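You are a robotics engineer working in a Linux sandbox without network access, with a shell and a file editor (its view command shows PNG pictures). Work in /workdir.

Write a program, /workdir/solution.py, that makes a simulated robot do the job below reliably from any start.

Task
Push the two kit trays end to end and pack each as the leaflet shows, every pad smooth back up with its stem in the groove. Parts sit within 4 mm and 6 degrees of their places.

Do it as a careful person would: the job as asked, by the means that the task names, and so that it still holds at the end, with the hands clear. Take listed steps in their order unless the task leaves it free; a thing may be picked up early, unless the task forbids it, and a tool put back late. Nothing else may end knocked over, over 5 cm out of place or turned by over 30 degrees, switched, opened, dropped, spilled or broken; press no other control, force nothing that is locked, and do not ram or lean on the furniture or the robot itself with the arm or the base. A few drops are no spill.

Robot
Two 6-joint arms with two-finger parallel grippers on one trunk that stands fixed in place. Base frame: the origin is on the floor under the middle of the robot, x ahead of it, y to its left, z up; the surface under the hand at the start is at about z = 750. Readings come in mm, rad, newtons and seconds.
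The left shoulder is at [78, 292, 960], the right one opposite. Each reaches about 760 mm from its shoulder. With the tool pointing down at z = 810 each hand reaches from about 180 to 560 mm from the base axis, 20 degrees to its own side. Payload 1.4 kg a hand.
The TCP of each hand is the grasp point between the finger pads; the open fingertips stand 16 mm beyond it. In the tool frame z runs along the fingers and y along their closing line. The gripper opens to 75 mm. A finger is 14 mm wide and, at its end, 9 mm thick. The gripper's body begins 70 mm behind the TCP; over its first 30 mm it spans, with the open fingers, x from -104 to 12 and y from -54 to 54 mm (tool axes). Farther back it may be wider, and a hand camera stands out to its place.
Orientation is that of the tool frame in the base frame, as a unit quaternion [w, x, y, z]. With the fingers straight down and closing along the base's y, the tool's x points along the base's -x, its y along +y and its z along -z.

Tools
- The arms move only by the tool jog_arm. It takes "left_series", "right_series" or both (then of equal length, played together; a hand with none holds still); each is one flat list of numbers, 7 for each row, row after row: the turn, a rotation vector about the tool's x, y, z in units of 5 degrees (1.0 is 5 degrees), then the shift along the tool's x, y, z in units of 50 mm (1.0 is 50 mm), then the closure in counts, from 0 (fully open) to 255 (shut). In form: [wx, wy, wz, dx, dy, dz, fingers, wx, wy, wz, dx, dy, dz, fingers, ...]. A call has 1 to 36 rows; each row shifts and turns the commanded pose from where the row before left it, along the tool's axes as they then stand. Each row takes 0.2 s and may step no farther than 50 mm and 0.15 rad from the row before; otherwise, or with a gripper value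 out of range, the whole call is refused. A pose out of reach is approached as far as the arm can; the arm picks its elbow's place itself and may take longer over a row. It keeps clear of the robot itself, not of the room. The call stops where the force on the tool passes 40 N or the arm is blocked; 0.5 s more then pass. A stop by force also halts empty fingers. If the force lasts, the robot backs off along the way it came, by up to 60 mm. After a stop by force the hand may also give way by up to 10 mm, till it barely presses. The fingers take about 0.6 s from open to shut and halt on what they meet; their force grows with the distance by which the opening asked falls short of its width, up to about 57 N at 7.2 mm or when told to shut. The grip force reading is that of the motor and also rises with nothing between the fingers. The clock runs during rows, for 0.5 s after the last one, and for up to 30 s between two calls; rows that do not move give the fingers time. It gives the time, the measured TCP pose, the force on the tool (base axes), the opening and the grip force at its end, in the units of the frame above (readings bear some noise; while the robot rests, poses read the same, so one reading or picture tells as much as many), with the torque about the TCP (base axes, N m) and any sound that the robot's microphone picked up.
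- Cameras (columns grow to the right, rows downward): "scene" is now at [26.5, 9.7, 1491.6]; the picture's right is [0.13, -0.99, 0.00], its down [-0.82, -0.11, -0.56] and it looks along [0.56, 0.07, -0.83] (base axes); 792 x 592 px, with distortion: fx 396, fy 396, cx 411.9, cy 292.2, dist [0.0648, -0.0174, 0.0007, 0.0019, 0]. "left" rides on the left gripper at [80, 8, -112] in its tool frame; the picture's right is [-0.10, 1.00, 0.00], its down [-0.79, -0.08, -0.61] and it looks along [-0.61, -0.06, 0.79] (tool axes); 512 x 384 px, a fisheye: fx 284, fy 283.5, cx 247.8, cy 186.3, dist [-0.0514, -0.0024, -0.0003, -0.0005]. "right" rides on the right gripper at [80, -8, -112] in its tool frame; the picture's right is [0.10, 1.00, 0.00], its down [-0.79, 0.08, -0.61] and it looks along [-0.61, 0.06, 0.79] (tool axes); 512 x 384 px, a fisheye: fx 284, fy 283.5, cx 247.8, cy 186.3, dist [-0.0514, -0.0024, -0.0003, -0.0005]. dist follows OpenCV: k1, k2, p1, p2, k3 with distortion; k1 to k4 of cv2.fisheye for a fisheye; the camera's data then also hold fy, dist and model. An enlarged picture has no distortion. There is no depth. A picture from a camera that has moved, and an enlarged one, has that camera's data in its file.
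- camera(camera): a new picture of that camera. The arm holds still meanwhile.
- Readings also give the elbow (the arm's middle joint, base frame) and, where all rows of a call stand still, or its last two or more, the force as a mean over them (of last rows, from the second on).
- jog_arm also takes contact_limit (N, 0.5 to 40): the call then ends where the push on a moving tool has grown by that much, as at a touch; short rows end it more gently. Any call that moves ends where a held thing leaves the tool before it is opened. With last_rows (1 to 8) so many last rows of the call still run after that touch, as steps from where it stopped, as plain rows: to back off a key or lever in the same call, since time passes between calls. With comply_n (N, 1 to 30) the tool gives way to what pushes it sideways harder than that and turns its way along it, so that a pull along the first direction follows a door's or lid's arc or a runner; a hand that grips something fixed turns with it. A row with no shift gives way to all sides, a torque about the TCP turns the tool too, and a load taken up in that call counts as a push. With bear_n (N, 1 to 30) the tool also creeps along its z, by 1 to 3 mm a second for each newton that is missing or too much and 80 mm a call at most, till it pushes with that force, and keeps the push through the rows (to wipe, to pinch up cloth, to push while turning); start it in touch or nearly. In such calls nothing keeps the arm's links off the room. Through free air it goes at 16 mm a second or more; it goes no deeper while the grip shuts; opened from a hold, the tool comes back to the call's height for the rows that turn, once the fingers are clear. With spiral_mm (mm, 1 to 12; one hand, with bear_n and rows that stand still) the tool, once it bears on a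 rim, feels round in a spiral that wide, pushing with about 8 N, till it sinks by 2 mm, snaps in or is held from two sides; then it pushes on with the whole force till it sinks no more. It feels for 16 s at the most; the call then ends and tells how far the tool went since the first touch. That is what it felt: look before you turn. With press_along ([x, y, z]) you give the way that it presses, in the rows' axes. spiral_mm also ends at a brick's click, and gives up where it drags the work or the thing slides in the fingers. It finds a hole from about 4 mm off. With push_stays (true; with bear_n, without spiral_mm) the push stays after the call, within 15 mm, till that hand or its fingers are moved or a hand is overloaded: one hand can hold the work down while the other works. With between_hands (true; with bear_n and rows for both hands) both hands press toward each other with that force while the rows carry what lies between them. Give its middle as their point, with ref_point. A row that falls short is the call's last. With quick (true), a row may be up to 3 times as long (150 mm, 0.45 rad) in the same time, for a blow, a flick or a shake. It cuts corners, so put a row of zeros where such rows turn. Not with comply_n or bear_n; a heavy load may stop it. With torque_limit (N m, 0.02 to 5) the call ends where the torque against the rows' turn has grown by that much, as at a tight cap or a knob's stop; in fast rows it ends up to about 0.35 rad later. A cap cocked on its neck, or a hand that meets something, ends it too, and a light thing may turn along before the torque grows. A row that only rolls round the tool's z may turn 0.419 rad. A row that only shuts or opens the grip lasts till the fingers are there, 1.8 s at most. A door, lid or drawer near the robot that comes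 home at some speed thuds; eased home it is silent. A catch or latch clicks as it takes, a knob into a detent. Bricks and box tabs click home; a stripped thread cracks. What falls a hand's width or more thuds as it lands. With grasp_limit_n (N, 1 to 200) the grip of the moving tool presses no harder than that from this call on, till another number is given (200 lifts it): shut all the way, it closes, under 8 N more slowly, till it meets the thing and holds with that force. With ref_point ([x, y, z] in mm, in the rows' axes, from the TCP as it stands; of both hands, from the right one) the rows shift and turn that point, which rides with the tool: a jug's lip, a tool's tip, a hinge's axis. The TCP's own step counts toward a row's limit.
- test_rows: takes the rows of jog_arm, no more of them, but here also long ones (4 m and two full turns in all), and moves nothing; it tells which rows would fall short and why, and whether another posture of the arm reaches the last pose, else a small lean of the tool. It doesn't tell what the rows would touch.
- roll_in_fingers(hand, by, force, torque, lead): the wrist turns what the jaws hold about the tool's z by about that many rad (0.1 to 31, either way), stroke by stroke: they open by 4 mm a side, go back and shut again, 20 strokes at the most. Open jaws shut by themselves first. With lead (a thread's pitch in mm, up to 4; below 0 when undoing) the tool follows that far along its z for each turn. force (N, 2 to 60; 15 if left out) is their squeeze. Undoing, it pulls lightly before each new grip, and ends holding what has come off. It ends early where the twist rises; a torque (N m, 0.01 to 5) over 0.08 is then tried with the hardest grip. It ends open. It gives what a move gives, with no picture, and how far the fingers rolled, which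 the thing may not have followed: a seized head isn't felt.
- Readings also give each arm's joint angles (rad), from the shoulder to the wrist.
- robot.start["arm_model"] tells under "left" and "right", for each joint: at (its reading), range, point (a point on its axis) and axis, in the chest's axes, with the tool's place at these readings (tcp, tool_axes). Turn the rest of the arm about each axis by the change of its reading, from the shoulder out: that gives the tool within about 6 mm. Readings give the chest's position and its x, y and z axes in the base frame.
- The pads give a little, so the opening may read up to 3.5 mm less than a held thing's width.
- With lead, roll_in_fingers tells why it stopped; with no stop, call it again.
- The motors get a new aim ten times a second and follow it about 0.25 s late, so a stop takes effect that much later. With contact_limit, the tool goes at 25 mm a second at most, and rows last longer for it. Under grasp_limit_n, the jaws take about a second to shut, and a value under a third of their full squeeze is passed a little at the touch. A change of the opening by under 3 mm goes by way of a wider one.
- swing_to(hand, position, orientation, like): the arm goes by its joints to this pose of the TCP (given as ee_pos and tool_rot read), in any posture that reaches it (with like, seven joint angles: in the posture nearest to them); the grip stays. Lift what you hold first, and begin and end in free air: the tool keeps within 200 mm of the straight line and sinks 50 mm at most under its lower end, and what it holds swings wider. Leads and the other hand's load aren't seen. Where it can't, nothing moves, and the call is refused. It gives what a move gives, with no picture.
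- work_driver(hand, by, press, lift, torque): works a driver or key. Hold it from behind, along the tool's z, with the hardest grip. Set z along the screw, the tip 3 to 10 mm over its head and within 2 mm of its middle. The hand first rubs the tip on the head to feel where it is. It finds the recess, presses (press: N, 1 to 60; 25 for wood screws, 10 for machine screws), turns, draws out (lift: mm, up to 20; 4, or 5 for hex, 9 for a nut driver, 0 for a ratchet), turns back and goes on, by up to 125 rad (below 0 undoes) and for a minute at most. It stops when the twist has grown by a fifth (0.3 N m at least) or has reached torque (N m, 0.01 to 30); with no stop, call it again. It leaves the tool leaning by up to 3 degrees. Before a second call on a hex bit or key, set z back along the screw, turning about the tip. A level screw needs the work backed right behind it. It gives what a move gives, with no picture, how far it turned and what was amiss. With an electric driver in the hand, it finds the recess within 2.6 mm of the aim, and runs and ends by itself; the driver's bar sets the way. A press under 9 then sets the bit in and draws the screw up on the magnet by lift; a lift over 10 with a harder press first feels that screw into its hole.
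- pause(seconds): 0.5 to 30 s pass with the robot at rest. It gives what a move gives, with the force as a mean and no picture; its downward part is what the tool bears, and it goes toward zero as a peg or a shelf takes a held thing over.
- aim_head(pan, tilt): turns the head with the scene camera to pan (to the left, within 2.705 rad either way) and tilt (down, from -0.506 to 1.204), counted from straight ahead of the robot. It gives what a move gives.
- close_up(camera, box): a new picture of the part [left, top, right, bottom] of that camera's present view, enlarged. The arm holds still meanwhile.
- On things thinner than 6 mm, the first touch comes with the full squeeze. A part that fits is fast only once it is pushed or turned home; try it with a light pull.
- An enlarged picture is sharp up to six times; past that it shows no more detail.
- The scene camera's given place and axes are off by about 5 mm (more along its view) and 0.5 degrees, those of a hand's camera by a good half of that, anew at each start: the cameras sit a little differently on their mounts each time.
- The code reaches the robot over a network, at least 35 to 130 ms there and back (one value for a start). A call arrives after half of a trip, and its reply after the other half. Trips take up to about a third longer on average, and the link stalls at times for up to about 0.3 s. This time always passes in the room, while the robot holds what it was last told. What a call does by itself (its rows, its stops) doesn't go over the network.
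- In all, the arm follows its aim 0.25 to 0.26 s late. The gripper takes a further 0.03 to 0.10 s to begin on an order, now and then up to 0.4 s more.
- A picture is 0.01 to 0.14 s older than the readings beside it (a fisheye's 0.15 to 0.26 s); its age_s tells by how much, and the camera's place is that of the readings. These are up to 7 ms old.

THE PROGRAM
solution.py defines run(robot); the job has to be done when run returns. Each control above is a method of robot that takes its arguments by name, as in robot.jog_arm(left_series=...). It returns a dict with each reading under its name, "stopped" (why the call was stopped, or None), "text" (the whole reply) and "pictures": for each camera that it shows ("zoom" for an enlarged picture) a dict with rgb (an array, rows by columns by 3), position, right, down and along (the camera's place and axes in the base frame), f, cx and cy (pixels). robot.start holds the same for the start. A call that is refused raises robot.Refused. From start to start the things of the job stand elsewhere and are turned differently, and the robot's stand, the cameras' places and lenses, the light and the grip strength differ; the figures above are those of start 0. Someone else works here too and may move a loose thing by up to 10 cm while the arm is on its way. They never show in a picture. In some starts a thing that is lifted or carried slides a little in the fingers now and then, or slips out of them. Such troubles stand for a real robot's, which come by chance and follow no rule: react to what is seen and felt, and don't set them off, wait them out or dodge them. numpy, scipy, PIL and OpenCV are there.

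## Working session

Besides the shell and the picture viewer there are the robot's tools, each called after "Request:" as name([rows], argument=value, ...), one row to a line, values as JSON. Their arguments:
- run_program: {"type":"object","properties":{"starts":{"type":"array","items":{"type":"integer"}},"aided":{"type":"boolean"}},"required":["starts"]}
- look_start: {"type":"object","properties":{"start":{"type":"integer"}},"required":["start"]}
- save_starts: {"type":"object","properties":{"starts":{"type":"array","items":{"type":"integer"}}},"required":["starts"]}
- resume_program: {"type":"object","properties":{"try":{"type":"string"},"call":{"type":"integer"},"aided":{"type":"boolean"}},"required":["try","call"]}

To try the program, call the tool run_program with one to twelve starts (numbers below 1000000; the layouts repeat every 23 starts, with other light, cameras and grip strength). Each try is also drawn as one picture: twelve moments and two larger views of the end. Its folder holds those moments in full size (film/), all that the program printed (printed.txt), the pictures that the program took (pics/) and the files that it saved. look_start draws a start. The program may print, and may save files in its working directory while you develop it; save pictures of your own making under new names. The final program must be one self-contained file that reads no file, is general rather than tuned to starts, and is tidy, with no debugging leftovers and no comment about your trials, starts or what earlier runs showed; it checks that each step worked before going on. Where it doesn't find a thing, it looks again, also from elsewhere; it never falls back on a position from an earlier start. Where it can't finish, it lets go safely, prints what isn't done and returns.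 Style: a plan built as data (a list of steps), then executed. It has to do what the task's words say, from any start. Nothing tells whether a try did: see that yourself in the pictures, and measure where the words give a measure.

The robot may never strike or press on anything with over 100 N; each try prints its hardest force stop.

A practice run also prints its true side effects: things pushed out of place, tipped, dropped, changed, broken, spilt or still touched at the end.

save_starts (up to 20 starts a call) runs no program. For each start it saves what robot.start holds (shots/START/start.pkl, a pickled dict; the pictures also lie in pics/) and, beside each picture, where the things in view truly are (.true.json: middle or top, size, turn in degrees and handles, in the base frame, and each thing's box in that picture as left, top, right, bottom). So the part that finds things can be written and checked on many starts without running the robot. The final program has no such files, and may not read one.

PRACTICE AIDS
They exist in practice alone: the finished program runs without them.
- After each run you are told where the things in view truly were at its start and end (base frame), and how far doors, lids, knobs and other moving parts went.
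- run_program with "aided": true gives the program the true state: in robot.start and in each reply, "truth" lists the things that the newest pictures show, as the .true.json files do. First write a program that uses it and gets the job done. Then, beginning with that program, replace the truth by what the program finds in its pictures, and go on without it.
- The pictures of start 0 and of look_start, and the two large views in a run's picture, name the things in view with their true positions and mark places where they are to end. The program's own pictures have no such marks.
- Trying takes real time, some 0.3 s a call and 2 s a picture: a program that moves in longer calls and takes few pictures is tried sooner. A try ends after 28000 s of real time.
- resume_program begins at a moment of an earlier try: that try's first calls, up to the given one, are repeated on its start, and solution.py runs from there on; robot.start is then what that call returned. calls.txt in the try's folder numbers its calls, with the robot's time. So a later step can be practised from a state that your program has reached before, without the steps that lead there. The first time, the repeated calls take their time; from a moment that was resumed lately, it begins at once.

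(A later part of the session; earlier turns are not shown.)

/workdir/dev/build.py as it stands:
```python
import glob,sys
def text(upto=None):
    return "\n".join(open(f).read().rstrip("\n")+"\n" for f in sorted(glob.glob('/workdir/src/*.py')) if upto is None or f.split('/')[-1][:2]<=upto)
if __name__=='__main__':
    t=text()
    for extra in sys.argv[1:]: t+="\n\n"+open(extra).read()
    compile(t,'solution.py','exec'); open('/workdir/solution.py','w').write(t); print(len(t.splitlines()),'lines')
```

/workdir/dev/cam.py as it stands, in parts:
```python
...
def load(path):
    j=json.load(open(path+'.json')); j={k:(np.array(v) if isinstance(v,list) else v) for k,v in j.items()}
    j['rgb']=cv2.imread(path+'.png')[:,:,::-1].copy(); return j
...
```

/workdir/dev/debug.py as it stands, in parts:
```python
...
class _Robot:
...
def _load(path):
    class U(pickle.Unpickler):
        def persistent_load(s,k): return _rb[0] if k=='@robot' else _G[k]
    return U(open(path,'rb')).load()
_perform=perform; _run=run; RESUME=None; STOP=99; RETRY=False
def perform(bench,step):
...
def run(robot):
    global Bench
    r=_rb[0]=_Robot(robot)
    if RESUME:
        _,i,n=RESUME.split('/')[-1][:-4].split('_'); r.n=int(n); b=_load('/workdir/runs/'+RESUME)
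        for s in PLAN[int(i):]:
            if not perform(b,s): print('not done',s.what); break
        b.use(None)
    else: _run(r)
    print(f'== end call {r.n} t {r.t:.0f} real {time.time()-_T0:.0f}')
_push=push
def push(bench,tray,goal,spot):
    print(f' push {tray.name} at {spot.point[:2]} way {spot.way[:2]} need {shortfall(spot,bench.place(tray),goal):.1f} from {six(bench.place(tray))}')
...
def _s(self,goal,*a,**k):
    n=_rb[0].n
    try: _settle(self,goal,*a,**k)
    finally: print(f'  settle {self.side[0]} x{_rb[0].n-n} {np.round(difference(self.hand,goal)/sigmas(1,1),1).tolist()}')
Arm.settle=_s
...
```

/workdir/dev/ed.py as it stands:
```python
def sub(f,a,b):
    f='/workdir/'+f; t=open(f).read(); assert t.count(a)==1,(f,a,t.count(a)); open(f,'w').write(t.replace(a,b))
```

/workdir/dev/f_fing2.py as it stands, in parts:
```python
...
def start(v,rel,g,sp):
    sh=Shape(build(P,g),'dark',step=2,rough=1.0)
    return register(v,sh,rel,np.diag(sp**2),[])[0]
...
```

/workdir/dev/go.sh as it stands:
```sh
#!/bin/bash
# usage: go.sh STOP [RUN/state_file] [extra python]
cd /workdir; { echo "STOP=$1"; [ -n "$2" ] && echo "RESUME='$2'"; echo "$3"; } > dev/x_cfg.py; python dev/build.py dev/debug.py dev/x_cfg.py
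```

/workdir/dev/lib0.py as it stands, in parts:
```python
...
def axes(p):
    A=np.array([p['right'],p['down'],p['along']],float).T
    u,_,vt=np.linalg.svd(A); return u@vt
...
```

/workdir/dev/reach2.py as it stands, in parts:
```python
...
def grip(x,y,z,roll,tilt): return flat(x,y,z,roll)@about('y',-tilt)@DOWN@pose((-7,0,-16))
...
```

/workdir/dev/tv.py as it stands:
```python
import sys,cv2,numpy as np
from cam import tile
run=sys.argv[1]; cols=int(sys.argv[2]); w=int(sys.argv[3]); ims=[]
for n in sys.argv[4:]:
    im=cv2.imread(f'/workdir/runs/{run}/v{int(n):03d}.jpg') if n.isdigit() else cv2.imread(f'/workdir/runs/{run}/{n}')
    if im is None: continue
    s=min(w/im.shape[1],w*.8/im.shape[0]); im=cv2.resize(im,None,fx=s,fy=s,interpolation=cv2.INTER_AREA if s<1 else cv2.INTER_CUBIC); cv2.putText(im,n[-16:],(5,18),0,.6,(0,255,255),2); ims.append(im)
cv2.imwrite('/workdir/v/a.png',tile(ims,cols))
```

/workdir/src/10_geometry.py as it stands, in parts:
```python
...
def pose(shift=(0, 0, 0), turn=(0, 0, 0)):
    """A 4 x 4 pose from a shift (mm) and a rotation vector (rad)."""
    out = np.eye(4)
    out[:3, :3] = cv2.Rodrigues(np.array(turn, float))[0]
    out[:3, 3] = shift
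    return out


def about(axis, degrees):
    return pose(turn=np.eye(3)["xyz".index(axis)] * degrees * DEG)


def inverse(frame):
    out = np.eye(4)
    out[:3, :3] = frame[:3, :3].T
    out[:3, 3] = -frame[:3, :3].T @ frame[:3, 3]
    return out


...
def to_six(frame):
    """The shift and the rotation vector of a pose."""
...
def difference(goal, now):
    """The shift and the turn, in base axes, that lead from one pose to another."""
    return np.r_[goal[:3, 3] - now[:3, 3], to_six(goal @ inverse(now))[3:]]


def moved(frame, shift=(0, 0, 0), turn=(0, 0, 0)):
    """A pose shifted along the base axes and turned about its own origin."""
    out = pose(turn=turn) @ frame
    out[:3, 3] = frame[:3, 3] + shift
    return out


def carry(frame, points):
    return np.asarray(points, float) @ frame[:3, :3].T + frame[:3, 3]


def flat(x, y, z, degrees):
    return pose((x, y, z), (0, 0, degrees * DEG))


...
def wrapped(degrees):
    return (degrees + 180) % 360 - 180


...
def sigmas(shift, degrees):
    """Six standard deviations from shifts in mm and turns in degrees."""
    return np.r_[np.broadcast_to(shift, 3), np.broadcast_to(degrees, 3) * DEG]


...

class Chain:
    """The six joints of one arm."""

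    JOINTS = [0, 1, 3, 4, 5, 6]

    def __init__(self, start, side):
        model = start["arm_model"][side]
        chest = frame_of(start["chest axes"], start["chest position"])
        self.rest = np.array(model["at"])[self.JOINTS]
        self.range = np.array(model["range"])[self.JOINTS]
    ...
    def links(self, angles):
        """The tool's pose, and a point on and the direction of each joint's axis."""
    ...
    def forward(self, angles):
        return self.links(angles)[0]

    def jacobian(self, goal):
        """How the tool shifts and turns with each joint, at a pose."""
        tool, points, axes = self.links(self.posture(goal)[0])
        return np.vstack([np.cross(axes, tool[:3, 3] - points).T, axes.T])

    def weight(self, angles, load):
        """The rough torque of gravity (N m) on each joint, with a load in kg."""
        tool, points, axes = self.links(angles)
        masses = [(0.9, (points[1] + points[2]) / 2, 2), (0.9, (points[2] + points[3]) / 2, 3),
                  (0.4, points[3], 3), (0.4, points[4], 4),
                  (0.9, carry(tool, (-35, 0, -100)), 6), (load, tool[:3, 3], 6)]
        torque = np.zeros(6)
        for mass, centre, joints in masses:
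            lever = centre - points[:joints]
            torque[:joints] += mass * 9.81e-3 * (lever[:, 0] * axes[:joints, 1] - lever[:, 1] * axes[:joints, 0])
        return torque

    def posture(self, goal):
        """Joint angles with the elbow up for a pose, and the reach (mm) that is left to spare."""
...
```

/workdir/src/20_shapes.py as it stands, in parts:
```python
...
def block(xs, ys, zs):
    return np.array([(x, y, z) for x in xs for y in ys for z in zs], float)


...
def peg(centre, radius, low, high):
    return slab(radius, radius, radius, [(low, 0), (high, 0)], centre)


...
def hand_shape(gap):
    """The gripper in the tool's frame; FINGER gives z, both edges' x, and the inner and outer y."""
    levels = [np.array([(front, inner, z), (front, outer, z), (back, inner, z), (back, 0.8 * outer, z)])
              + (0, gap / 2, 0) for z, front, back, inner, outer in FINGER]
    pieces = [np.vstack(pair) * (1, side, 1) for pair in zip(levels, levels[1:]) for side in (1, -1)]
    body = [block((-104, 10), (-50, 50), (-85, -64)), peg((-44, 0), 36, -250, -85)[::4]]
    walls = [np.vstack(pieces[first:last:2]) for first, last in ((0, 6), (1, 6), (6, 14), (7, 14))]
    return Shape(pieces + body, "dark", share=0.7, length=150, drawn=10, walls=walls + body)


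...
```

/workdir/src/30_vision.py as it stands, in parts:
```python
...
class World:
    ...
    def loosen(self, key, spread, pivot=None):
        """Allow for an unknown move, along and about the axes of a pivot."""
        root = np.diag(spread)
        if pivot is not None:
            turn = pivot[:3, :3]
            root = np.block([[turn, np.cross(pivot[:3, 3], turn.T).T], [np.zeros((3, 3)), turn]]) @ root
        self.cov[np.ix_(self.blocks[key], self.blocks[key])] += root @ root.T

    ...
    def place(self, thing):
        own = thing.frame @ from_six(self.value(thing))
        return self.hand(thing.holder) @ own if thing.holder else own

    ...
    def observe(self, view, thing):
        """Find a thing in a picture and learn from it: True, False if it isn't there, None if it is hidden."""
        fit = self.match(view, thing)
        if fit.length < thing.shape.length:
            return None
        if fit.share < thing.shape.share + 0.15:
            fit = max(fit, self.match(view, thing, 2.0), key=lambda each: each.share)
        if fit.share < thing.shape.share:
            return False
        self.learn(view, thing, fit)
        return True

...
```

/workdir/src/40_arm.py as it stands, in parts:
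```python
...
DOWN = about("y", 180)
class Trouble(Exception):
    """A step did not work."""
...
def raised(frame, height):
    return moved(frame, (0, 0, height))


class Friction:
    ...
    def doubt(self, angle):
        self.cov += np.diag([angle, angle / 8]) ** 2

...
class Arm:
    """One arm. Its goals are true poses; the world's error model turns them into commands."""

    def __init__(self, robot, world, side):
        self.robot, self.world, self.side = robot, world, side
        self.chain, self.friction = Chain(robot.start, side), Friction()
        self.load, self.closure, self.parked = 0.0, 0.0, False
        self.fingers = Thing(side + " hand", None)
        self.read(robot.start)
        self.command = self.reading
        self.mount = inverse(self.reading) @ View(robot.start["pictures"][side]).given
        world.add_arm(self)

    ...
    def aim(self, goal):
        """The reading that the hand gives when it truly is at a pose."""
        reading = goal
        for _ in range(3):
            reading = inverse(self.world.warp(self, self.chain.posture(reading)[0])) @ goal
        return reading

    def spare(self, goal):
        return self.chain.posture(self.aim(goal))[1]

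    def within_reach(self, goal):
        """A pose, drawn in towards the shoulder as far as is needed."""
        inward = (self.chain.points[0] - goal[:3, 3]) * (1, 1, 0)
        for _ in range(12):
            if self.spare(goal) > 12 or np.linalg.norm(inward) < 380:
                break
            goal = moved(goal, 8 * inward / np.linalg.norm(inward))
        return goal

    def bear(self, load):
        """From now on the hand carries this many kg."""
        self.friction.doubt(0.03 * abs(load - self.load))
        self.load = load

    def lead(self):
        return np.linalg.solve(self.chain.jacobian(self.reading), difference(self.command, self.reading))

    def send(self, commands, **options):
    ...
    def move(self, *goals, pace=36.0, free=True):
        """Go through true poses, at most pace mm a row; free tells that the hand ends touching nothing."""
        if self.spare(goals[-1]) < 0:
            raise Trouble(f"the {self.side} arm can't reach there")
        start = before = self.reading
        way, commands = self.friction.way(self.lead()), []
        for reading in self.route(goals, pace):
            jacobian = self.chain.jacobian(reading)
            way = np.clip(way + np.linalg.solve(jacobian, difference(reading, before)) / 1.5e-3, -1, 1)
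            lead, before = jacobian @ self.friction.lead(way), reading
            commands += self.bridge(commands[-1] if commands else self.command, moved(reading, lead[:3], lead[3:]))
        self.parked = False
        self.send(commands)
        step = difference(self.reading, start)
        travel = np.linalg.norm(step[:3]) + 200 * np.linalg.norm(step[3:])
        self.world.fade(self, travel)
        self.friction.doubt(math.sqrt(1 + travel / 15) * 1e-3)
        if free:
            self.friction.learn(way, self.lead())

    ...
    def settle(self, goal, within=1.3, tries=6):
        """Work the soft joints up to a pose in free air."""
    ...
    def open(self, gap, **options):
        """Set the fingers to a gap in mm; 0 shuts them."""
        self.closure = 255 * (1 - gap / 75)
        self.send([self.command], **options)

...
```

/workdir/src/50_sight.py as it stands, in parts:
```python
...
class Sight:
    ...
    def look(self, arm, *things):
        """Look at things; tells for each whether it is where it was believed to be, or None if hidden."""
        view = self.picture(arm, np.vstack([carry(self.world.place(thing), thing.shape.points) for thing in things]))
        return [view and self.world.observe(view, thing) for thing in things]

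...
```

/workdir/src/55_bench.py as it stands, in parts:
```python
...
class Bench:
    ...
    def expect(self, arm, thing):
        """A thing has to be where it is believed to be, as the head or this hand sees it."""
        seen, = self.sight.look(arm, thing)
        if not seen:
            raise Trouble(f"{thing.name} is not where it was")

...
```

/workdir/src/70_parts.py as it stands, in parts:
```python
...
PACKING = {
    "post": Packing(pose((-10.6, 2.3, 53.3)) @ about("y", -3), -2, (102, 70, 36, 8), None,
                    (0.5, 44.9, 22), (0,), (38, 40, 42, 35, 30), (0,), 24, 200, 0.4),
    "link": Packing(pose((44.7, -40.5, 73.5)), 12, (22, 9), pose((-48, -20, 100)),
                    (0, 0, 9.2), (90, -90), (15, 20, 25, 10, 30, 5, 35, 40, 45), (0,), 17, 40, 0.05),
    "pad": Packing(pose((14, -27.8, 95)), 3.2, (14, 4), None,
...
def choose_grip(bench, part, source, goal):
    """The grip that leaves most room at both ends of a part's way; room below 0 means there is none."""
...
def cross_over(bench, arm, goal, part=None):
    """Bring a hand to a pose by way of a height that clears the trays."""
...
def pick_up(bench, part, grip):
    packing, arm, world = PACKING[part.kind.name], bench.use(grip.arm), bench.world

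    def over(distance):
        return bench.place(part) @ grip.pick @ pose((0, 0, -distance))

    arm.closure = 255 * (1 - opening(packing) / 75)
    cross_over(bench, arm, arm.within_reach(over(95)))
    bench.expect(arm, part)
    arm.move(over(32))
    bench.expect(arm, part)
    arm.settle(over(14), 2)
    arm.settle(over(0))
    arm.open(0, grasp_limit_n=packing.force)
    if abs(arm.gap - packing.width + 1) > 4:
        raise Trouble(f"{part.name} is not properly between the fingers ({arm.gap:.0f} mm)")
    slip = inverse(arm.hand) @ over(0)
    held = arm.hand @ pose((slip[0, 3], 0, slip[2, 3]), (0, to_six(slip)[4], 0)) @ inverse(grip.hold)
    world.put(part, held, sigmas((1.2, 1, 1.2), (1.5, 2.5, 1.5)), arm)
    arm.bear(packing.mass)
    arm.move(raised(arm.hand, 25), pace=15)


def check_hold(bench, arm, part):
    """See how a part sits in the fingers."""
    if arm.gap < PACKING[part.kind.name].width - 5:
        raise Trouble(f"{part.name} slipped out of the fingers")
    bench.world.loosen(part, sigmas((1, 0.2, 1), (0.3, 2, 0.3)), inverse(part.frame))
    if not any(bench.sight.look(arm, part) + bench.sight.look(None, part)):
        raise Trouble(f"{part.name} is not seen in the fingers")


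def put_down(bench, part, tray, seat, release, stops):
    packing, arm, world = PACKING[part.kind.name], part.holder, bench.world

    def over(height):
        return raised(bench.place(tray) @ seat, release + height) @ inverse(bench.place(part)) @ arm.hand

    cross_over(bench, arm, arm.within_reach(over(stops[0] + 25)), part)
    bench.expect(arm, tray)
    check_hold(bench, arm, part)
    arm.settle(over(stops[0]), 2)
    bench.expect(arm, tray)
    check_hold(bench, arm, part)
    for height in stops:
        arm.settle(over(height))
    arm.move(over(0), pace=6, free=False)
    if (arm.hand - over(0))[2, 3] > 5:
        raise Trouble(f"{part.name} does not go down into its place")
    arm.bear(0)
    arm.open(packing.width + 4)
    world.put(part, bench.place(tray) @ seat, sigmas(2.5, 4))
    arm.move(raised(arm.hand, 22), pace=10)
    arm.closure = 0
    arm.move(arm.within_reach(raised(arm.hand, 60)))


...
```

View /workdir/v/a.png

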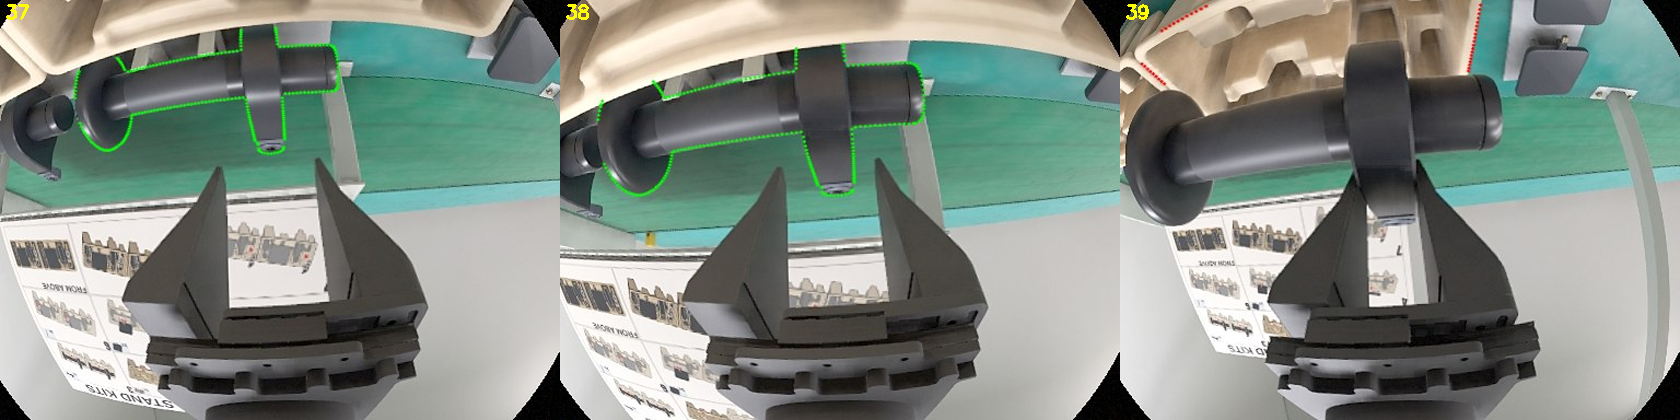

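```bash
cd /workdir; python - <<'E'
import sys; sys.path.insert(0,'dev')
from ed import sub
sub('src/30_vision.py','''        if fit.length < thing.shape.length:
            return None
''','''        if fit.length < thing.shape.length * (0.6 if fit.share > 0.9 else 1):
            return None
''')
sub('src/70_parts.py','''def check_hold(bench, arm, part):
    """See how a part sits in the fingers."""
    if arm.gap < PACKING[part.kind.name].width - 5:
        raise Trouble(f"{part.name} slipped out of the fingers")
    bench.world.loosen(part, sigmas((1, 0.2, 1), (0.3, 2, 0.3)), inverse(part.frame))
    if not any(bench.sight.look(arm, part) + bench.sight.look(None, part)):
        raise Trouble(f"{part.name} is not seen in the fingers")
''','''def line_up(bench, part, tray):
    """See how a part sits in the fingers, and where it is over its tray."""
    arm = part.holder
    if arm.gap < PACKING[part.kind.name].width - 5:
        raise Trouble(f"{part.name} slipped out of the fingers")
    bench.world.loosen(part, sigmas((1, 0.2, 1), (0.3, 2, 0.3)), inverse(part.frame))
    held, there = map(any, zip(bench.sight.look(arm, part, tray), bench.sight.look(None, part, tray)))
    if not held:
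        raise Trouble(f"{part.name} is not seen in the fingers")
    if not there:
        raise Trouble(f"{tray.name} is not where it was")
''')
sub('src/70_parts.py','''    bench.expect(arm, tray)
    check_hold(bench, arm, part)
    arm.settle(over(stops[0]), 2)
    bench.expect(arm, tray)
    check_hold(bench, arm, part)
''','''    line_up(bench, part, tray)
    arm.settle(over(stops[0]), 2)
    line_up(bench, part, tray)
''')
sub('dev/debug.py','''    finally: print(f'  settle {self.side[0]} x{_rb[0].n-n} {np.round(difference(self.hand,goal)/sigmas(1,1),1).tolist()}')''',
'''    finally: print(f'  settle {self.side[0]} x{_rb[0].n-n} {np.round(difference(self.hand,goal)/sigmas(1,1),1).tolist()}'+(f' bias {self.friction.mean[:,0]*1e3} F {self.force}' if VERB else ''))''')
sub('dev/debug.py','RETRY=False','RETRY=False; VERB=False')
E
dev/go.sh 5 020_start14/state_3_160.pkl VERB=True
```

```text
1456 lines
```

Request:
resume_program(try="020_start14", call=160, aided=true)

```text
start 14: the program ran to its end; ended at 341 s after 63 calls; force stops 0; side effects: none; picture: runs/021_start14/film.png
truly, at the start (base frame, mm): kit post middle [568.0, 99.0, 804.0], turned 0.0 degrees; kit link arm middle [341.0, -391.0, 764.0], turned -90.0 degrees; kit charging pad middle [367.0, 382.0, 788.0], turned -79.0 degrees; kit screw pouch middle [546.0, -399.0, 771.0], turned -92.0 degrees; kit cable bundle middle [439.0, -395.0, 764.0], turned -94.0 degrees; kit tray middle [397.0, -136.0, 801.0], turned -80.0 degrees; kit post middle [568.0, -146.0, 804.0], turned 0.0 degrees; kit link arm middle [389.0, -393.0, 764.0], turned -93.0 degrees; kit charging pad middle [511.0, 402.0, 788.0], turned -84.0 degrees; kit screw pouch middle [596.0, -401.0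, 771.0], turned -92.0 degrees; kit cable bundle middle [495.0, -397.0, 764.0], turned -91.0 degrees; kit tray middle [401.0, 154.0, 801.0], turned 90.0 degrees; post rest middle [558.0, -25.0, 775.0], turned -90.0 degrees; pad rest middle [439.0, 392.0, 767.0], turned -82.0 degrees; small parts board middle [461.0, -396.0, 759.0], turned -92.0 degrees; leaflet middle [718.0, -10.0, 1017.0], turned -91.0 degrees
truly, at the end (base frame, mm): kit post middle [391.0, 152.0, 805.0], turned 0.0 degrees; kit link arm middle [341.0, -391.0, 764.0], turned -90.0 degrees; kit charging pad middle [367.0, 382.0, 788.0], turned -79.0 degrees; kit screw pouch middle [546.0, -399.0, 771.0], turned -92.0 degrees; kit cable bundle middle [439.0, -395.0, 764.0], turned -94.0 degrees; kit tray middle [394.0, -84.0, 801.0], turned -89.0 degrees; kit post middle [394.0, -79.0, 805.0], turned -178.0 degrees; kit link arm middle [389.0, -393.0, 764.0], turned -93.0 degrees; kit charging pad middle [511.0, 402.0, 788.0], turned -84.0 degrees; kit screw pouch middle [596.0, -401.0, 771.0], turned -92.0 degrees; kit cable bundle middle [495.0, -397.0, 764.0], turned -91.0 degrees; kit tray middle [391.0, 151.0, 801.0], turned -90.0 degrees; small parts board middle [461.0, -396.0, 759.0], turned -92.0 degrees; pad rest middle [439.0, 392.0, 767.0], turned -82.0 degrees
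v7 l post 1: True 0.79 L189 d=[0.5, -1.7, 0.7, -0.2, 0.6, -0.9]
 PACKED post 1 off [0.4, -1.7, 0.7, -0.2, 0.6, -0.9] tray [400.5, 150.6, 750.0, 0.2, 0.1, -0.2]
== 4 pack a post into the right tray call 191 t 289 real 171
 pick post 2 right room 24 at [569.0, -149.6, 799.9, 0.4, 0.6, -0.4] grip [-3.8, 44.9, 38.9, 0.0, -38.0, 0.0]
  v8 r post 2: True 0.77 L717 d=[-2.4, -0.7, 0.9, -0.4, -0.1, -0.2]
  v9 r post 2: True 0.64/0.84 L651 d=[-1.7, -3.0, 1.0, -0.2, 0.1, -0.4]
  settle r x1 [-0.1, -1.7, -1.4, -0.0, -0.1, 0.0] bias [ 1.5  3.  -5.9  1.5 -2.7  1.5] F [-4.3 -1.2  1.3]
  settle r x1 [-0.2, -0.6, -0.8, -0.0, -0.1, -0.0] bias [ 1.7  3.4 -8.9  4.9 -3.1  2.2] F [-5.9 -2.5  1.3]
  open 0: gap 24.3 force 59.2 hand moved [0.7, 0.6, 0.7, 0.3, 0.0, 0.2]
  lifted gap 24.3 F [-3.3 -0.6 -5.5] lead [ -0.3 -46.1 -12.4   2.6   9.6  -2.3] bias [  1.7 -10.6  -2.9  -4.1  -3.1   2.2] band [ 4.4 14.4  9.7  7.   6.4  6.7]
  v10 r post 2: True 0.88 L639 d=[-2.5, 0.1, -5.9, 0.4, 1.2, -0.0]
  v10 r tray 2: True 1.00 L100 d=[0.6, 2.8, 1.3, 0.3, -0.1, -0.0]
  v11 s post 2: True 0.63/0.76 L402 d=[-1.7, 1.1, -1.0, 0.1, 0.3, 0.1]
  v11 s tray 2: True 0.53/0.90 L428 d=[-0.6, 0.4, 0.0, 0.0, -0.0, -0.0]
  settle r x3 [-0.8, 1.4, -0.2, 0.1, 0.1, 0.3] bias [  4.2 -11.1 -12.8 -11.5  28.8  -7. ] F [ 2.3  0.9 -2.5]
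  v12 r post 2: True 0.88 L639 d=[0.2, -0.2, 0.0, -0.2, 0.2, -0.0]
  v12 r tray 2: None 1.00 L92 d=[-0.1, 0.6, 0.1, 0.1, 0.0, -0.0]
  v13 s post 2: True 0.73 L192 d=[-0.1, -0.0, -0.0, -0.0, -0.0, -0.0]
  v13 s tray 2: True 0.53/0.89 L408 d=[-0.2, 0.2, 0.0, 0.0, -0.0, 0.0]
  settle r x1 [0.2, 0.8, -0.2, -0.0, 0.3, 0.1] bias [  4.2 -13.4  -9.7 -14.3  30.6  -7. ] F [ 1.1  2.5 -3.1]
  settle r x5 [0.6, -0.1, -0.9, 0.2, -0.1, -0.1] bias [  5.7 -18.  -10.1 -14.8  28.8  -8.4] F [-1.2  0.7 -3.4]
  settle r x2 [-0.2, 0.1, -1.3, 0.1, -0.1, -0.0] bias [  5.3 -15.1 -10.5 -15.3  28.4  -8. ] F [-0.5 -0.9 -1.9]
  settle r x1 [-1.0, 0.2, -0.2, -0.0, 0.1, 0.0] bias [  4.  -15.  -10.9 -16.6  28.4  -9.4] F [-1.6 -0.8 -1.1]
  release at [2.3, 1.4, 2.9, 0.3, -0.4, -0.0] F [-1.1  0.3  1.8] lead [  0.3   8.8   2.3 -32.4  30.4 -15.1] bias [  4.  -15.  -10.9 -16.6  28.4  -9.4]
  open 28: gap 28.4 force 0.0 hand moved [3.5, 0.5, 2.1, 0.1, -1.2, -0.1]
  v14 r tray 2: True 1.00 L416 d=[1.5, 0.3, -0.2, 0.3, -0.2, -0.2]
  v14 r post 2: True 0.83 L174 d=[-0.3, 2.0, 0.6, 0.6, -2.5, 0.3]
 PACKED post 2 off [-0.3, 2.0, 0.6, 0.6, -2.5, 0.3] tray [397.7, -85.2, 749.5, -0.1, 0.2, -0.4]
== end call 223 t 341 real 238
```

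```bash
cd /workdir; head -30 runs/021_start14/printed.txt | cut -c1-200; ls runs/021_start14/*.pkl; cd dev; python tv.py 021_start14 4 460 3 4 6 7 10 11 13 14
```

```text
== 3 pack a post into the left tray call 160 t 0 real 108
 pick post 1 left room 17 at [572.6, 96.5, 799.8, 0.3, 0.6, -0.4] grip [-3.8, 44.9, 38.9, 0.0, -38.0, 0.0]
  v1 l post 1: True 0.76 L696 d=[-3.7, -1.7, 0.6, -0.2, 0.4, -0.6]
  v2 l post 1: True 0.79 L684 d=[0.6, 0.1, 0.7, -0.1, 0.2, -0.0]
  settle l x1 [-0.9, -0.4, 0.8, 0.1, 0.2, -0.2] bias [ 1.3  5.3 -4.5  0.2  0.2  1. ] F [-3.7  1.7 -0.3]
  settle l x1 [-0.8, -0.2, 0.9, -0.0, 0.1, -0.2] bias [ 1.1  7.1 -5.6 -0.8  1.4  2.2] F [-4.8  1.2  0. ]
  open 0: gap 24.4 force 59.4 hand moved [0.5, 0.5, 0.1, 0.1, 0.0, 0.1]
  lifted gap 24.4 F [ 1.1 -0.2 -6.1] lead [  0.5 -37.9 -11.8  -8.7  -7.9  -3.4] bias [  1.1  -6.9  -0.6 -14.8   1.4   2.2] band [ 3.2 11.8 11.3  6.5  6.   4.1]
  v3 l post 1: True 0.92 L678 d=[0.3, 0.4, -6.9, 0.7, -2.0, 0.1]
  v3 l tray 1: None 0.84 L148 d=[1.1, -0.7, 0.5, -0.1, -0.1, 0.2]
  v4 s post 1: True 0.68 L624 d=[-0.8, 1.5, -0.4, 0.1, 0.1, -0.1]
  v4 s tray 1: True 0.64/0.93 L604 d=[0.1, 0.0, -0.0, -0.0, -0.1, 0.0]
  settle l x3 [-0.2, 0.5, 0.4, 0.2, -0.0, -0.1] bias [ -3.2 -14.5 -19.7 -35.  -10.3  10.6] F [ 0.3  0.2 -4.8]
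  v5 l post 1: True 0.88 L672 d=[0.1, -0.0, -0.1, -0.1, -0.3, -0.0]
  v5 l tray 1: None 0.83 L96 d=[0.3, 1.1, -0.5, 0.2, -0.1, 0.1]
  v6 s post 1: True 0.60/0.66 L624 d=[0.2, -0.0, -0.7, -0.2, -0.1, -0.1]
  v6 s tray 1: True 0.63/0.89 L588 d=[0.0, 0.0, -0.0, -0.0, -0.1, 0.0]
  settle l x0 [0.2, 0.7, -0.2, -0.0, -0.3, -0.3] bias [ -3.2 -14.5 -19.7 -35.  -10.3  10.6] F [ 0.3  0.2 -4.8]
  settle l x1 [0.5, 0.9, -0.3, 0.1, 0.1, 0.0] bias [ -1.  -15.7 -19.  -35.   -9.4  12.4] F [ 0.4 -1.  -1.5]
  settle l x4 [-0.9, -0.0, -0.8, 0.1, 0.3, 0.0] bias [ -0.5 -14.3 -19.6 -35.   -8.7  12.5] F [-1.7  1.  -3.8]
  settle l x4 [0.8, 0.0, 1.0, -0.0, -0.2, -0.0] bias [ -0.2 -13.1 -19.5 -34.2  -7.6  12.4] F [ 3.5 -2.  -3.8]
  release at [1.2, -0.4, -0.6, 0.1, -0.4, 0.1] F [ 0.   0.7 -0.8] lead [  0.7  -1.1  -9.3 -45.7  -9.7  11.6] bias [ -0.2 -13.1 -19.5 -34.2  -7.6  12.4]
  open 28: gap 28.6 force 0.3 hand moved [4.9, -2.2, 3.0, -0.8, -1.3, 0.2]
  v7 l tray 1: True 0.91 L412 d=[-1.0, 0.6, -1.3, -0.1, 0.2, 0.1]
  v7 l post 1: True 0.79 L189 d=[0.5, -1.7, 0.7, -0.2, 0.6, -0.9]
 PACKED post 1 off [0.4, -1.7, 0.7, -0.2, 0.6, -0.9] tray [400.5, 150.6, 750.0, 0.2, 0.1, -0.2]
== 4 pack a post into the right tray call 191 t 289 real 171
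 pick post 2 right room 24 at [569.0, -149.6, 799.9, 0.4, 0.6, -0.4] grip [-3.8, 44.9, 38.9, 0.0, -38.0, 0.0]
  v8 r post 2: True 0.77 L717 d=[-2.4, -0.7, 0.9, -0.4, -0.1, -0.2]
  v9 r post 2: True 0.64/0.84 L651 d=[-1.7, -3.0, 1.0, -0.2, 0.1, -0.4]
runs/021_start14/state_3_160.pkl
runs/021_start14/state_4_191.pkl
runs/021_start14/state_5_222.pkl
```

View /workdir/v/a.png

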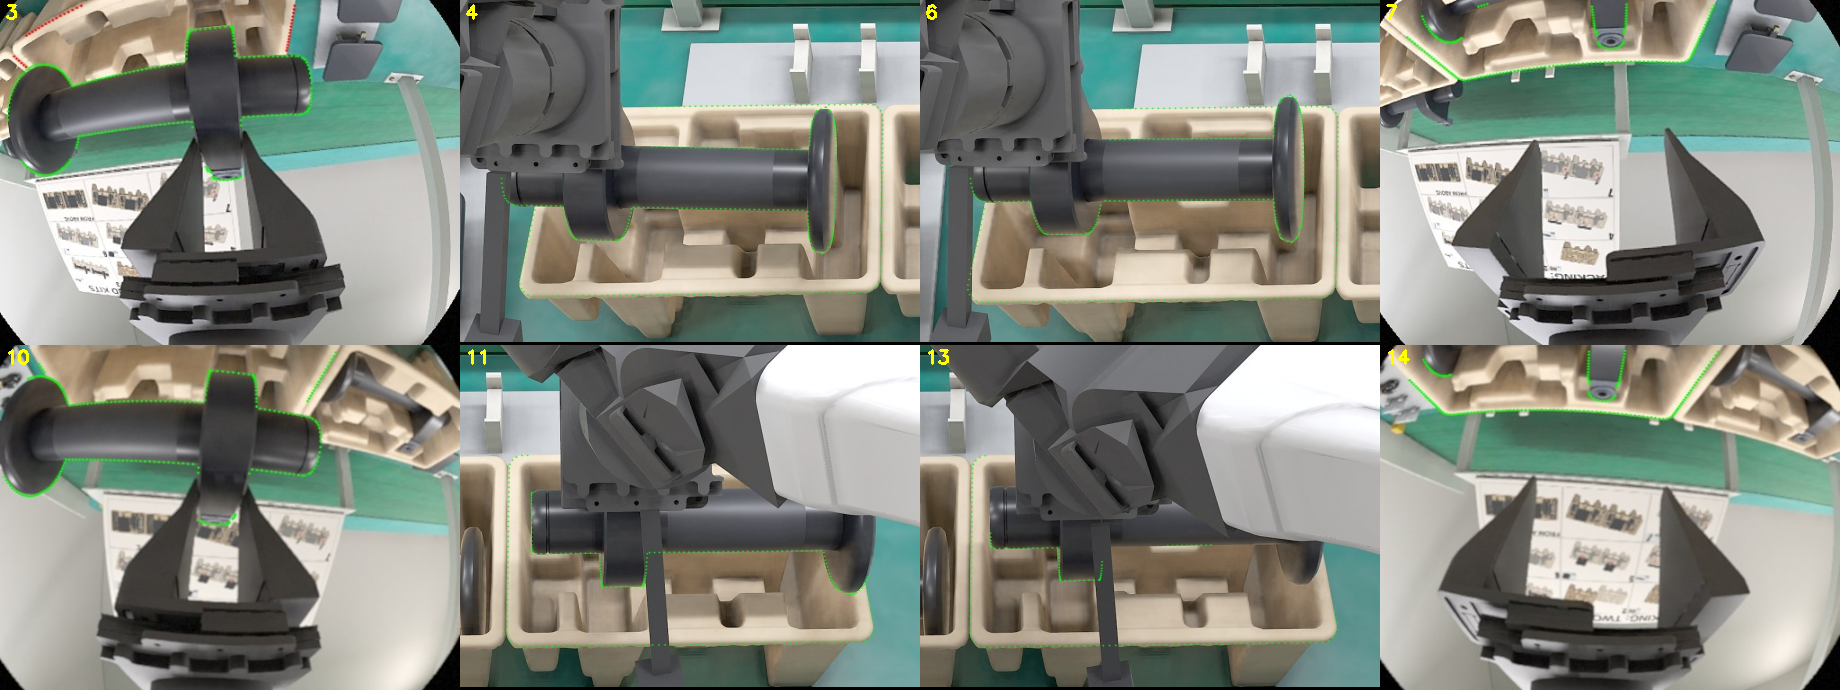

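```bash
cd /workdir; python - <<'E'
import json
t=json.load(open('shots/14/pics/000_scene.true.json'))
for k in (t if isinstance(t,list) else t.get('things',t)): print(k)
E
ls runs/021_start14 runs/021_start14/pics | head -60
```

```text
{'name': 'kit post', 'centre': [568.0, 99.0, 804.0], 'size': [92.0, 107.0, 199.0], 'yaw': 0.0, 'tilt': 90, 'foot_top_z': [753.0, 854.0], 'box': [345, 224, 418, 271]}
{'name': 'kit link arm', 'centre': [341.0, -391.0, 764.0], 'size': [109.0, 19.0, 16.0], 'yaw': -90.0, 'tilt': 0, 'foot_top_z': [756.0, 772.0], 'box': [555, 332, 605, 344]}
{'name': 'kit charging pad', 'centre': [367.0, 382.0, 788.0], 'size': [86.0, 123.0, 8.0], 'yaw': -79.0, 'tilt': 0, 'foot_top_z': [784.0, 792.0], 'box': [239, 294, 280, 342]}
{'name': 'kit screw pouch', 'centre': [546.0, -399.0, 771.0], 'size': [66.0, 30.0, 6.0], 'yaw': -92.0, 'tilt': 90, 'foot_top_z': [756.0, 786.0], 'box': [560, 263, 580, 271]}
{'name': 'kit cable bundle', 'centre': [439.0, -395.0, 764.0], 'size': [91.0, 29.0, 17.0], 'yaw': -94.0, 'tilt': 0, 'foot_top_z': [756.0, 773.0], 'box': [554, 296, 593, 308]}
{'name': 'kit tray', 'centre': [397.0, -136.0, 801.0], 'size': [235.0, 147.0, 103.0], 'yaw': -80.0, 'tilt': 0, 'foot_top_z': [750.0, 853.0], 'box': [422, 269, 536, 343]}
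{'name': 'kit post', 'centre': [568.0, -146.0, 804.0], 'size': [92.0, 107.0, 199.0], 'yaw': 0.0, 'tilt': 90, 'foot_top_z': [753.0, 854.0], 'box': [434, 225, 493, 269]}
{'name': 'kit link arm', 'centre': [389.0, -393.0, 764.0], 'size': [109.0, 19.0, 16.0], 'yaw': -93.0, 'tilt': 0, 'foot_top_z': [756.0, 772.0], 'box': [551, 313, 600, 327]}
{'name': 'kit charging pad', 'centre': [511.0, 402.0, 788.0], 'size': [86.0, 123.0, 8.0], 'yaw': -84.0, 'tilt': 0, 'foot_top_z': [784.0, 792.0], 'box': [247, 250, 285, 290]}
{'name': 'kit screw pouch', 'centre': [596.0, -401.0, 771.0], 'size': [66.0, 30.0, 6.0], 'yaw': -92.0, 'tilt': 90, 'foot_top_z': [756.0, 786.0], 'box': [554, 248, 576, 257]}
{'name': 'kit cable bundle', 'centre': [495.0, -397.0, 764.0], 'size': [91.0, 29.0, 17.0], 'yaw': -91.0, 'tilt': 0, 'foot_top_z': [756.0, 773.0], 'box': [555, 279, 588, 289]}
{'name': 'kit tray', 'centre': [401.0, 154.0, 801.0], 'size': [235.0, 147.0, 103.0], 'yaw': 90.0, 'tilt': 0, 'foot_top_z': [750.0, 853.0], 'box': [296, 268, 403, 337]}
{'name': 'post rest', 'centre': [558.0, -25.0, 775.0], 'size': [460.0, 80.0, 50.0], 'yaw': -90.0, 'tilt': 0, 'foot_top_z': [750.0, 800.0], 'box': [345, 254, 493, 278]}
{'name': 'pad rest', 'centre': [439.0, 392.0, 767.0], 'size': [100.0, 285.0, 34.0], 'yaw': -82.0, 'tilt': 0, 'foot_top_z': [750.0, 784.0], 'box': [240, 280, 289, 352]}
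{'name': 'small parts board', 'centre': [461.0, -396.0, 759.0], 'size': [130.0, 300.0, 18.0], 'yaw': -92.0, 'tilt': 0, 'foot_top_z': [750.0, 768.0], 'box': [546, 252, 610, 354]}
{'name': 'leaflet', 'centre': [718.0, -10.0, 1017.0], 'size': [420.0, 193.0, 265.0], 'yaw': -91.0, 'tilt': 0, 'foot_top_z': [884.0, 1149.0], 'box': [326, 65, 530, 217]}
runs/021_start14:
calls.txt
film
film.png
pics
printed.txt
solution.py
state_3_160.pkl
state_4_191.pkl
state_5_222.pkl
v001.jpg
v002.jpg
v003.jpg
v004.jpg
v005.jpg
v006.jpg
v007.jpg
v008.jpg
v009.jpg
v010.jpg
v011.jpg
v012.jpg
v013.jpg
v014.jpg

runs/021_start14/pics:
191_zoom.json
191_zoom.png
195_left.json
195_left.png
197_left.json
197_left.png
203_left.json
203_left.png
204_zoom.json
204_zoom.png
209_left.json
209_left.png
210_zoom.json
210_zoom.png
225_left.json
225_left.png
229_right.json
229_right.png
231_right.json
231_right.png
237_right.json
237_right.png
238_zoom.json
238_zoom.png
243_right.json
243_right.png
244_zoom.json
244_zoom.png
259_right.json
259_right.png
```

```bash
cd /workdir/dev; cat S.py | head -30; cat > t_load.py <<'E'
from S import *
import pickle
st=pickle.load(open('/workdir/shots/14/start.pkl','rb'))
np.set_printoptions(precision=2,suppress=True)
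for side,y in (('left',150),('right',-85)):
    c=Chain(st,side)
    part=flat(398-10.6,y+2.3,850,0)
    hand=part@pose((0.5,44.9,28))@about('y',-38)@DOWN@pose((-7,0,-16))
    a=c.posture(hand)[0]; tool,points,axes=c.links(a)
    for com in (-10,0,10):
        lever=carry(part,(3,com,2))-points
        print(side,com,0.4*9.81e-3*(lever[:,0]*axes[:,1]-lever[:,1]*axes[:,0]))
E
python t_load.py
```

```text
import sys,glob,pickle,json,time,os
sys.path.insert(0,'/workdir/dev')
for _f in sorted(glob.glob('/workdir/src/*.py')): exec(compile(open(_f).read(),_f,'exec'))
from cam import load,tile,save
np.set_printoptions(precision=2,suppress=True,linewidth=170)
class Stub:
    def __init__(s,start,side,pic):
        s.side=side; s.chain=Chain(start,side); s.read(start); s.load=0
        s.mount=inverse(s.chain.forward(s.angles))@View(pic).given
    def read(s,r): s.angles=np.array(r[s.side+'_joint angles'])[Chain.JOINTS]
    def weight(s,a): return s.chain.weight(a,0)
def draw(view,items,gam=.6,scale=1,color=(255,0,0)):
    im=(255*(view.rgb/255.)**gam).astype('u1')
    if scale!=1: im=cv2.resize(im,None,fx=scale,fy=scale,interpolation=cv2.INTER_CUBIC)
    im=np.ascontiguousarray(im)
    for k,(shape,rel) in enumerate(items):
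        if carry(rel,shape.middle)[2]<20: continue
        px=edges(view,shape,rel,[o for j,o in enumerate(items) if j!=k])[1]
        for p in px: cv2.circle(im,tuple((((p+.5)*scale-.5)*16).astype(int)),14,color,-1,cv2.LINE_AA,4)
    return im
def drawworld(w,view,**k): return draw(view,[(t.shape,w.relative(view,t)) for t in w.things],**k)
def ortho(v,rel,o,ex,ey,ur,vr,S=6,gam=.6,grid=5):
    U,V=np.meshgrid(np.arange(ur[0],ur[1],1/S),np.arange(vr[1],vr[0],-1/S)); P=np.array(o)+U[...,None]*np.array(ex)+V[...,None]*np.array(ey)
    uv=v.pixels(carry(rel,P)).astype('f4'); im=(255*(cv2.remap(v.rgb,uv[...,0],uv[...,1],cv2.INTER_CUBIC)/255.)**gam).astype('u1')
    if grid:
      for u in range(int(ur[0]//grid*grid),int(ur[1]),grid):
        for w in range(int(vr[0]//grid*grid),int(vr[1]),grid): cv2.circle(im,(int((u-ur[0])*S),int((vr[1]-w)*S)),1,(255,0,0) if u==0 or w==0 else (255,255,0) if u%25==0 or w%25==0 else (0,255,255),-1)
    return im
left -10 [ 0.    1.35  1.41  0.52  0.07 -0.13]
left 0 [ 0.    1.34  1.4   0.51  0.04 -0.11]
left 10 [ 0.    1.33  1.38  0.49  0.01 -0.08]
right -10 [ 0.    1.41  1.11  0.19 -0.31  0.13]
right 0 [ 0.    1.44  1.13  0.22 -0.29  0.11]
right 10 [ 0.    1.47  1.16  0.24 -0.27  0.08]
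```

```bash
cd /workdir; python - <<'E'
import sys; sys.path.insert(0,'dev')
from ed import sub
sub('src/10_geometry.py','''    def weight(self, angles, load):
        """The rough torque of gravity (N m) on each joint, with a load in kg."""
        tool, points, axes = self.links(angles)
        masses = [(0.9, (points[1] + points[2]) / 2, 2), (0.9, (points[2] + points[3]) / 2, 3),
                  (0.4, points[3], 3), (0.4, points[4], 4),
                  (0.9, carry(tool, (-35, 0, -100)), 6), (load, tool[:3, 3], 6)]
        torque = np.zeros(6)
''','''    def weight(self, angles, load, own=True):
        """The rough torque of gravity (N m) on each joint from a load, and from the arm's own mass."""
        tool, points, axes = self.links(angles)
        masses = [(load.mass, carry(tool, load.centre), 6)]
        if own:
            masses += [(0.9, (points[1] + points[2]) / 2, 2), (0.9, (points[2] + points[3]) / 2, 3),
                       (0.4, points[3], 3), (0.4, points[4], 4), (0.9, carry(tool, (-35, 0, -100)), 6)]
        torque = np.zeros(6)
''')
sub('src/10_geometry.py','''class Chain:
''','''Load = collections.namedtuple("Load", "mass centre")
NO_LOAD = Load(0.0, (0, 0, 0))


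class Chain:
''')
sub('src/40_arm.py','''self.load, self.closure, self.parked = 0.0, 0.0, False''','''self.load, self.closure, self.parked = NO_LOAD, 0.0, False''')
sub('src/40_arm.py','''        """From now on the hand carries this many kg."""
        self.friction.doubt(0.03 * abs(load - self.load))
        self.load = load

    def lead(self):
        return np.linalg.solve(self.chain.jacobian(self.reading), difference(self.command, self.reading))
''','''        """From now on the hand carries this load."""
        self.friction.doubt(0.01 * abs(load.mass - self.load.mass))
        self.load = load

    def droop(self, reading):
        """How far the load bends each joint."""
        return self.SOFTNESS * self.chain.weight(self.chain.posture(reading)[0], self.load, own=False)

    def lead(self):
        """How far each joint's command leads it, beyond what the load takes."""
        step = difference(self.command, self.reading)
        return np.linalg.solve(self.chain.jacobian(self.reading), step) + self.droop(self.reading)
''')
sub('src/40_arm.py','''jacobian @ self.friction.lead(way), reading''','''jacobian @ (self.friction.lead(way) - self.droop(reading)), reading''')
sub('src/40_arm.py','''error model turns them into commands."""
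''','''error model turns them into commands."""

    SOFTNESS = 1 / np.array([80, 80, 80, 12, 10, 10])
''')
sub('src/70_parts.py','''    arm.bear(packing.mass)
''','''    arm.bear(Load(packing.mass, carry(part.frame, part.shape.middle)))
''')
sub('src/70_parts.py','''    arm.bear(0)
    arm.open(''','''    arm.bear(NO_LOAD)
    if packing.mass > 0.05:
        arm.move(over(0), pace=6, free=False)
    arm.open(''')
sub('src/70_parts.py','24, 200, 0.4)','24, 200, 0.37)')
sub('src/20_shapes.py','''peg((-44, 0), 36, -250, -85)[::4]]''','''peg((-44, 0), 36, -250, -85)[::4],
            block((10, 95), (-16, 16), (-125, -85))]''')
sub('dev/debug.py','''    print(f'== end call''','''    _report(r)
    print(f'== end call''')
sub('dev/debug.py','''_push=push
''','''_B=[None]
def _report(r):
    if r.start.get('truth') is None and not r.truth: return
    r.camera(camera='scene'); T=r.truth; trays=[t for t in T if t['name']=='kit tray']
    for t in T:
        if t['name'].startswith('kit') and t not in trays and trays:
            k=min(trays,key=lambda k:np.hypot(*np.subtract(k['centre'],t['centre'])[:2])); f=flat(*k['centre'][:2],750,k['yaw']+90); p=carry(inverse(f),t['centre'])
            if abs(p[0])<75 and abs(p[1])<120: print(' TRUE',t['name'][4:],'tray',k['centre'][1],p,'yaw',wrapped(t['yaw']-k['yaw']-90),'tilt',t['tilt'],'z',np.subtract(t['foot_top_z'],750))
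_push=push
''')
sub('dev/debug.py','''r.n=int(n); b=_load''','''r.n=int(n); b=_B[0]=_load''')
sub('dev/debug.py','''    return U(open(path,'rb')).load()''','''    b=U(open(path,'rb')).load()
    for a in b.arms:
        if not isinstance(a.load,tuple): a.load=NO_LOAD
        a.fingers.shape=hand_shape(round(a.gap))
    return b''')
E
dev/go.sh 7 021_start14/state_5_222.pkl VERB=False
```

```text
1485 lines
```

Request:
resume_program(try="021_start14", call=222, aided=true)

```text
start 14: the program ran to its end; ended at 341 s after 2 calls; force stops 0; side effects: none; picture: runs/022_start14/film.png
truly, at the start (base frame, mm): kit post middle [568.0, 99.0, 804.0], turned 0.0 degrees; kit link arm middle [341.0, -391.0, 764.0], turned -90.0 degrees; kit charging pad middle [367.0, 382.0, 788.0], turned -79.0 degrees; kit screw pouch middle [546.0, -399.0, 771.0], turned -92.0 degrees; kit cable bundle middle [439.0, -395.0, 764.0], turned -94.0 degrees; kit tray middle [397.0, -136.0, 801.0], turned -80.0 degrees; kit post middle [568.0, -146.0, 804.0], turned 0.0 degrees; kit link arm middle [389.0, -393.0, 764.0], turned -93.0 degrees; kit charging pad middle [511.0, 402.0, 788.0], turned -84.0 degrees; kit screw pouch middle [596.0, -401.0, 771.0], turned -92.0 degrees; kit cable bundle middle [495.0, -397.0, 764.0], turned -91.0 degrees; kit tray middle [401.0, 154.0, 801.0], turned 90.0 degrees; post rest middle [558.0, -25.0, 775.0], turned -90.0 degrees; pad rest middle [439.0, 392.0, 767.0], turned -82.0 degrees; small parts board middle [461.0, -396.0, 759.0], turned -92.0 degrees; leaflet middle [718.0, -10.0, 1017.0], turned -91.0 degrees
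truly, at the end (base frame, mm): kit post middle [388.0, 151.0, 805.0], turned -1.0 degrees; kit link arm middle [341.0, -391.0, 764.0], turned -90.0 degrees; kit charging pad middle [367.0, 382.0, 788.0], turned -79.0 degrees; kit screw pouch middle [546.0, -399.0, 771.0], turned -92.0 degrees; kit cable bundle middle [439.0, -395.0, 764.0], turned -94.0 degrees; kit tray middle [393.0, -84.0, 801.0], turned -89.0 degrees; kit post middle [392.0, -79.0, 805.0], turned 0.0 degrees; kit link arm middle [389.0, -393.0, 764.0], turned -93.0 degrees; kit charging pad middle [511.0, 402.0, 788.0], turned -84.0 degrees; kit screw pouch middle [596.0, -401.0, 771.0], turned -92.0 degrees; kit cable bundle middle [495.0, -397.0, 764.0], turned -91.0 degrees; kit tray middle [390.0, 151.0, 801.0], turned -90.0 degrees; small parts board middle [461.0, -396.0, 759.0], turned -92.0 degrees; pad rest middle [439.0, 392.0, 767.0], turned -82.0 degrees
== 5 pack a link into the left tray call 222 t 0 real 92
 pick link 2 right room 4 at [389.9, -393.6, 755.9, 0.6, 0.3, -3.7] grip [-0.0, -1.9, 26.6, 23.5, -23.5, 87.8]
TROUBLE the right arm can't reach there
not done pack a link into the left tray
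 TRUE post tray 151.0 [-2.  0. 55.] yaw -1.0 tilt 90 z [  7. 102.]
 TRUE post tray -84.0 [-0.9  5.  55. ] yaw -1.0 tilt 90 z [  7. 102.]
== end call 224 t 341 real 100
```

```bash
cd /workdir/dev; cat >> S.py <<'E'
def ld(path):
    G=globals()
    class U(pickle.Unpickler):
        def persistent_load(s,k): return None if k=='@robot' else G[k]
        def find_class(s,m,n): return G[n] if n in G and not m.startswith('numpy') else super().find_class(m,n)
    b=U(open('/workdir/runs/'+path,'rb')).load()
    for a in b.arms:
        if not isinstance(a.load,tuple): a.load=NO_LOAD
    return b
def six(f): return np.round(to_six(f)/sigmas(1,1),1).tolist()
E
cat > t3.py <<'E'
from S import *
b=ld('021_start14/state_5_222.pkl')
part=b.things['link'][1]; tray=b.trays[1]; goal=b.place(tray)@PACKING['link'].seat
g=choose_grip(b,part,b.place(part),goal); a=g.arm
print(a.chain.range)
for d in (0,32,60,95):
    p=b.place(part)@g.pick@pose((0,0,-d)); print(d,a.spare(p),a.chain.posture(a.aim(p))[0])
p=goal@g.hold; print(a.spare(p),a.chain.posture(a.aim(p))[0])
E
python t3.py
```

```text
[[-2.58  3.02]
 [-1.54  2.06]
 [ 0.03  3.05]
 [-1.54  1.54]
 [ 0.03  3.11]
 [-2.06  2.06]]
0 6.73207331859631 [-0.4   0.6   1.87  0.86  1.07 -2.03]
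32 -2.7263328350190186 [-0.44  0.56  1.8   0.99  1.08 -2.07]
60 -10.65850524043217 [-0.48  0.54  1.73  1.1   1.09 -2.11]
95 -20.11440159472233 [-0.52  0.53  1.62  1.25  1.1  -2.16]
20.98324854615555 [ 0.77  1.03  0.82  0.9   1.2  -0.79]
```

```bash
cd /workdir; python - <<'E'
import sys; sys.path.insert(0,'dev')
from ed import sub
sub('src/40_arm.py','''        """A pose, drawn in towards the shoulder as far as is needed."""
        inward = (self.chain.points[0] - goal[:3, 3]) * (1, 1, 0)
        for _ in range(12):
            if self.spare(goal) > 12 or np.linalg.norm(inward) < 380:
                break
            goal = moved(goal, 8 * inward / np.linalg.norm(inward))
        return goal
''','''        """A pose, drawn in towards the shoulder and turned off the joints' stops as far as is needed."""
        inward = (self.chain.points[0] - goal[:3, 3]) * (1, 1, 0)
        for _ in range(20):
            angles, spare = self.chain.posture(self.aim(goal))
            if spare > 5:
                break
            allowed = np.clip(angles, *(self.chain.range + (0.04, -0.04)).T)
            if (allowed != angles).any():
                goal = moved(goal, turn=difference(self.chain.forward(allowed), self.chain.forward(angles))[3:])
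            else:
                goal = moved(goal, 6 * inward / np.linalg.norm(inward))
        return goal
''')
sub('src/70_parts.py','''        return bench.place(part) @ grip.pick @ pose((0, 0, -distance))
''','''        frame = bench.place(part) @ grip.pick @ pose((0, 0, -distance))
        return arm.within_reach(frame) if distance else frame
''')
sub('src/70_parts.py','''cross_over(bench, arm, arm.within_reach(over(95)))''','''cross_over(bench, arm, over(95))''')
sub('src/70_parts.py','''    arm.move(raised(arm.hand, 25), pace=15)''','''    arm.move(arm.within_reach(raised(arm.hand, 25)), pace=15)''')
sub('src/70_parts.py','''    arm.move(raised(arm.hand, 22), pace=10)''','''    arm.move(arm.within_reach(raised(arm.hand, 22)), pace=10)''')
E
dev/go.sh 7 021_start14/state_5_222.pkl VERB=False
```

```text
1491 lines
```

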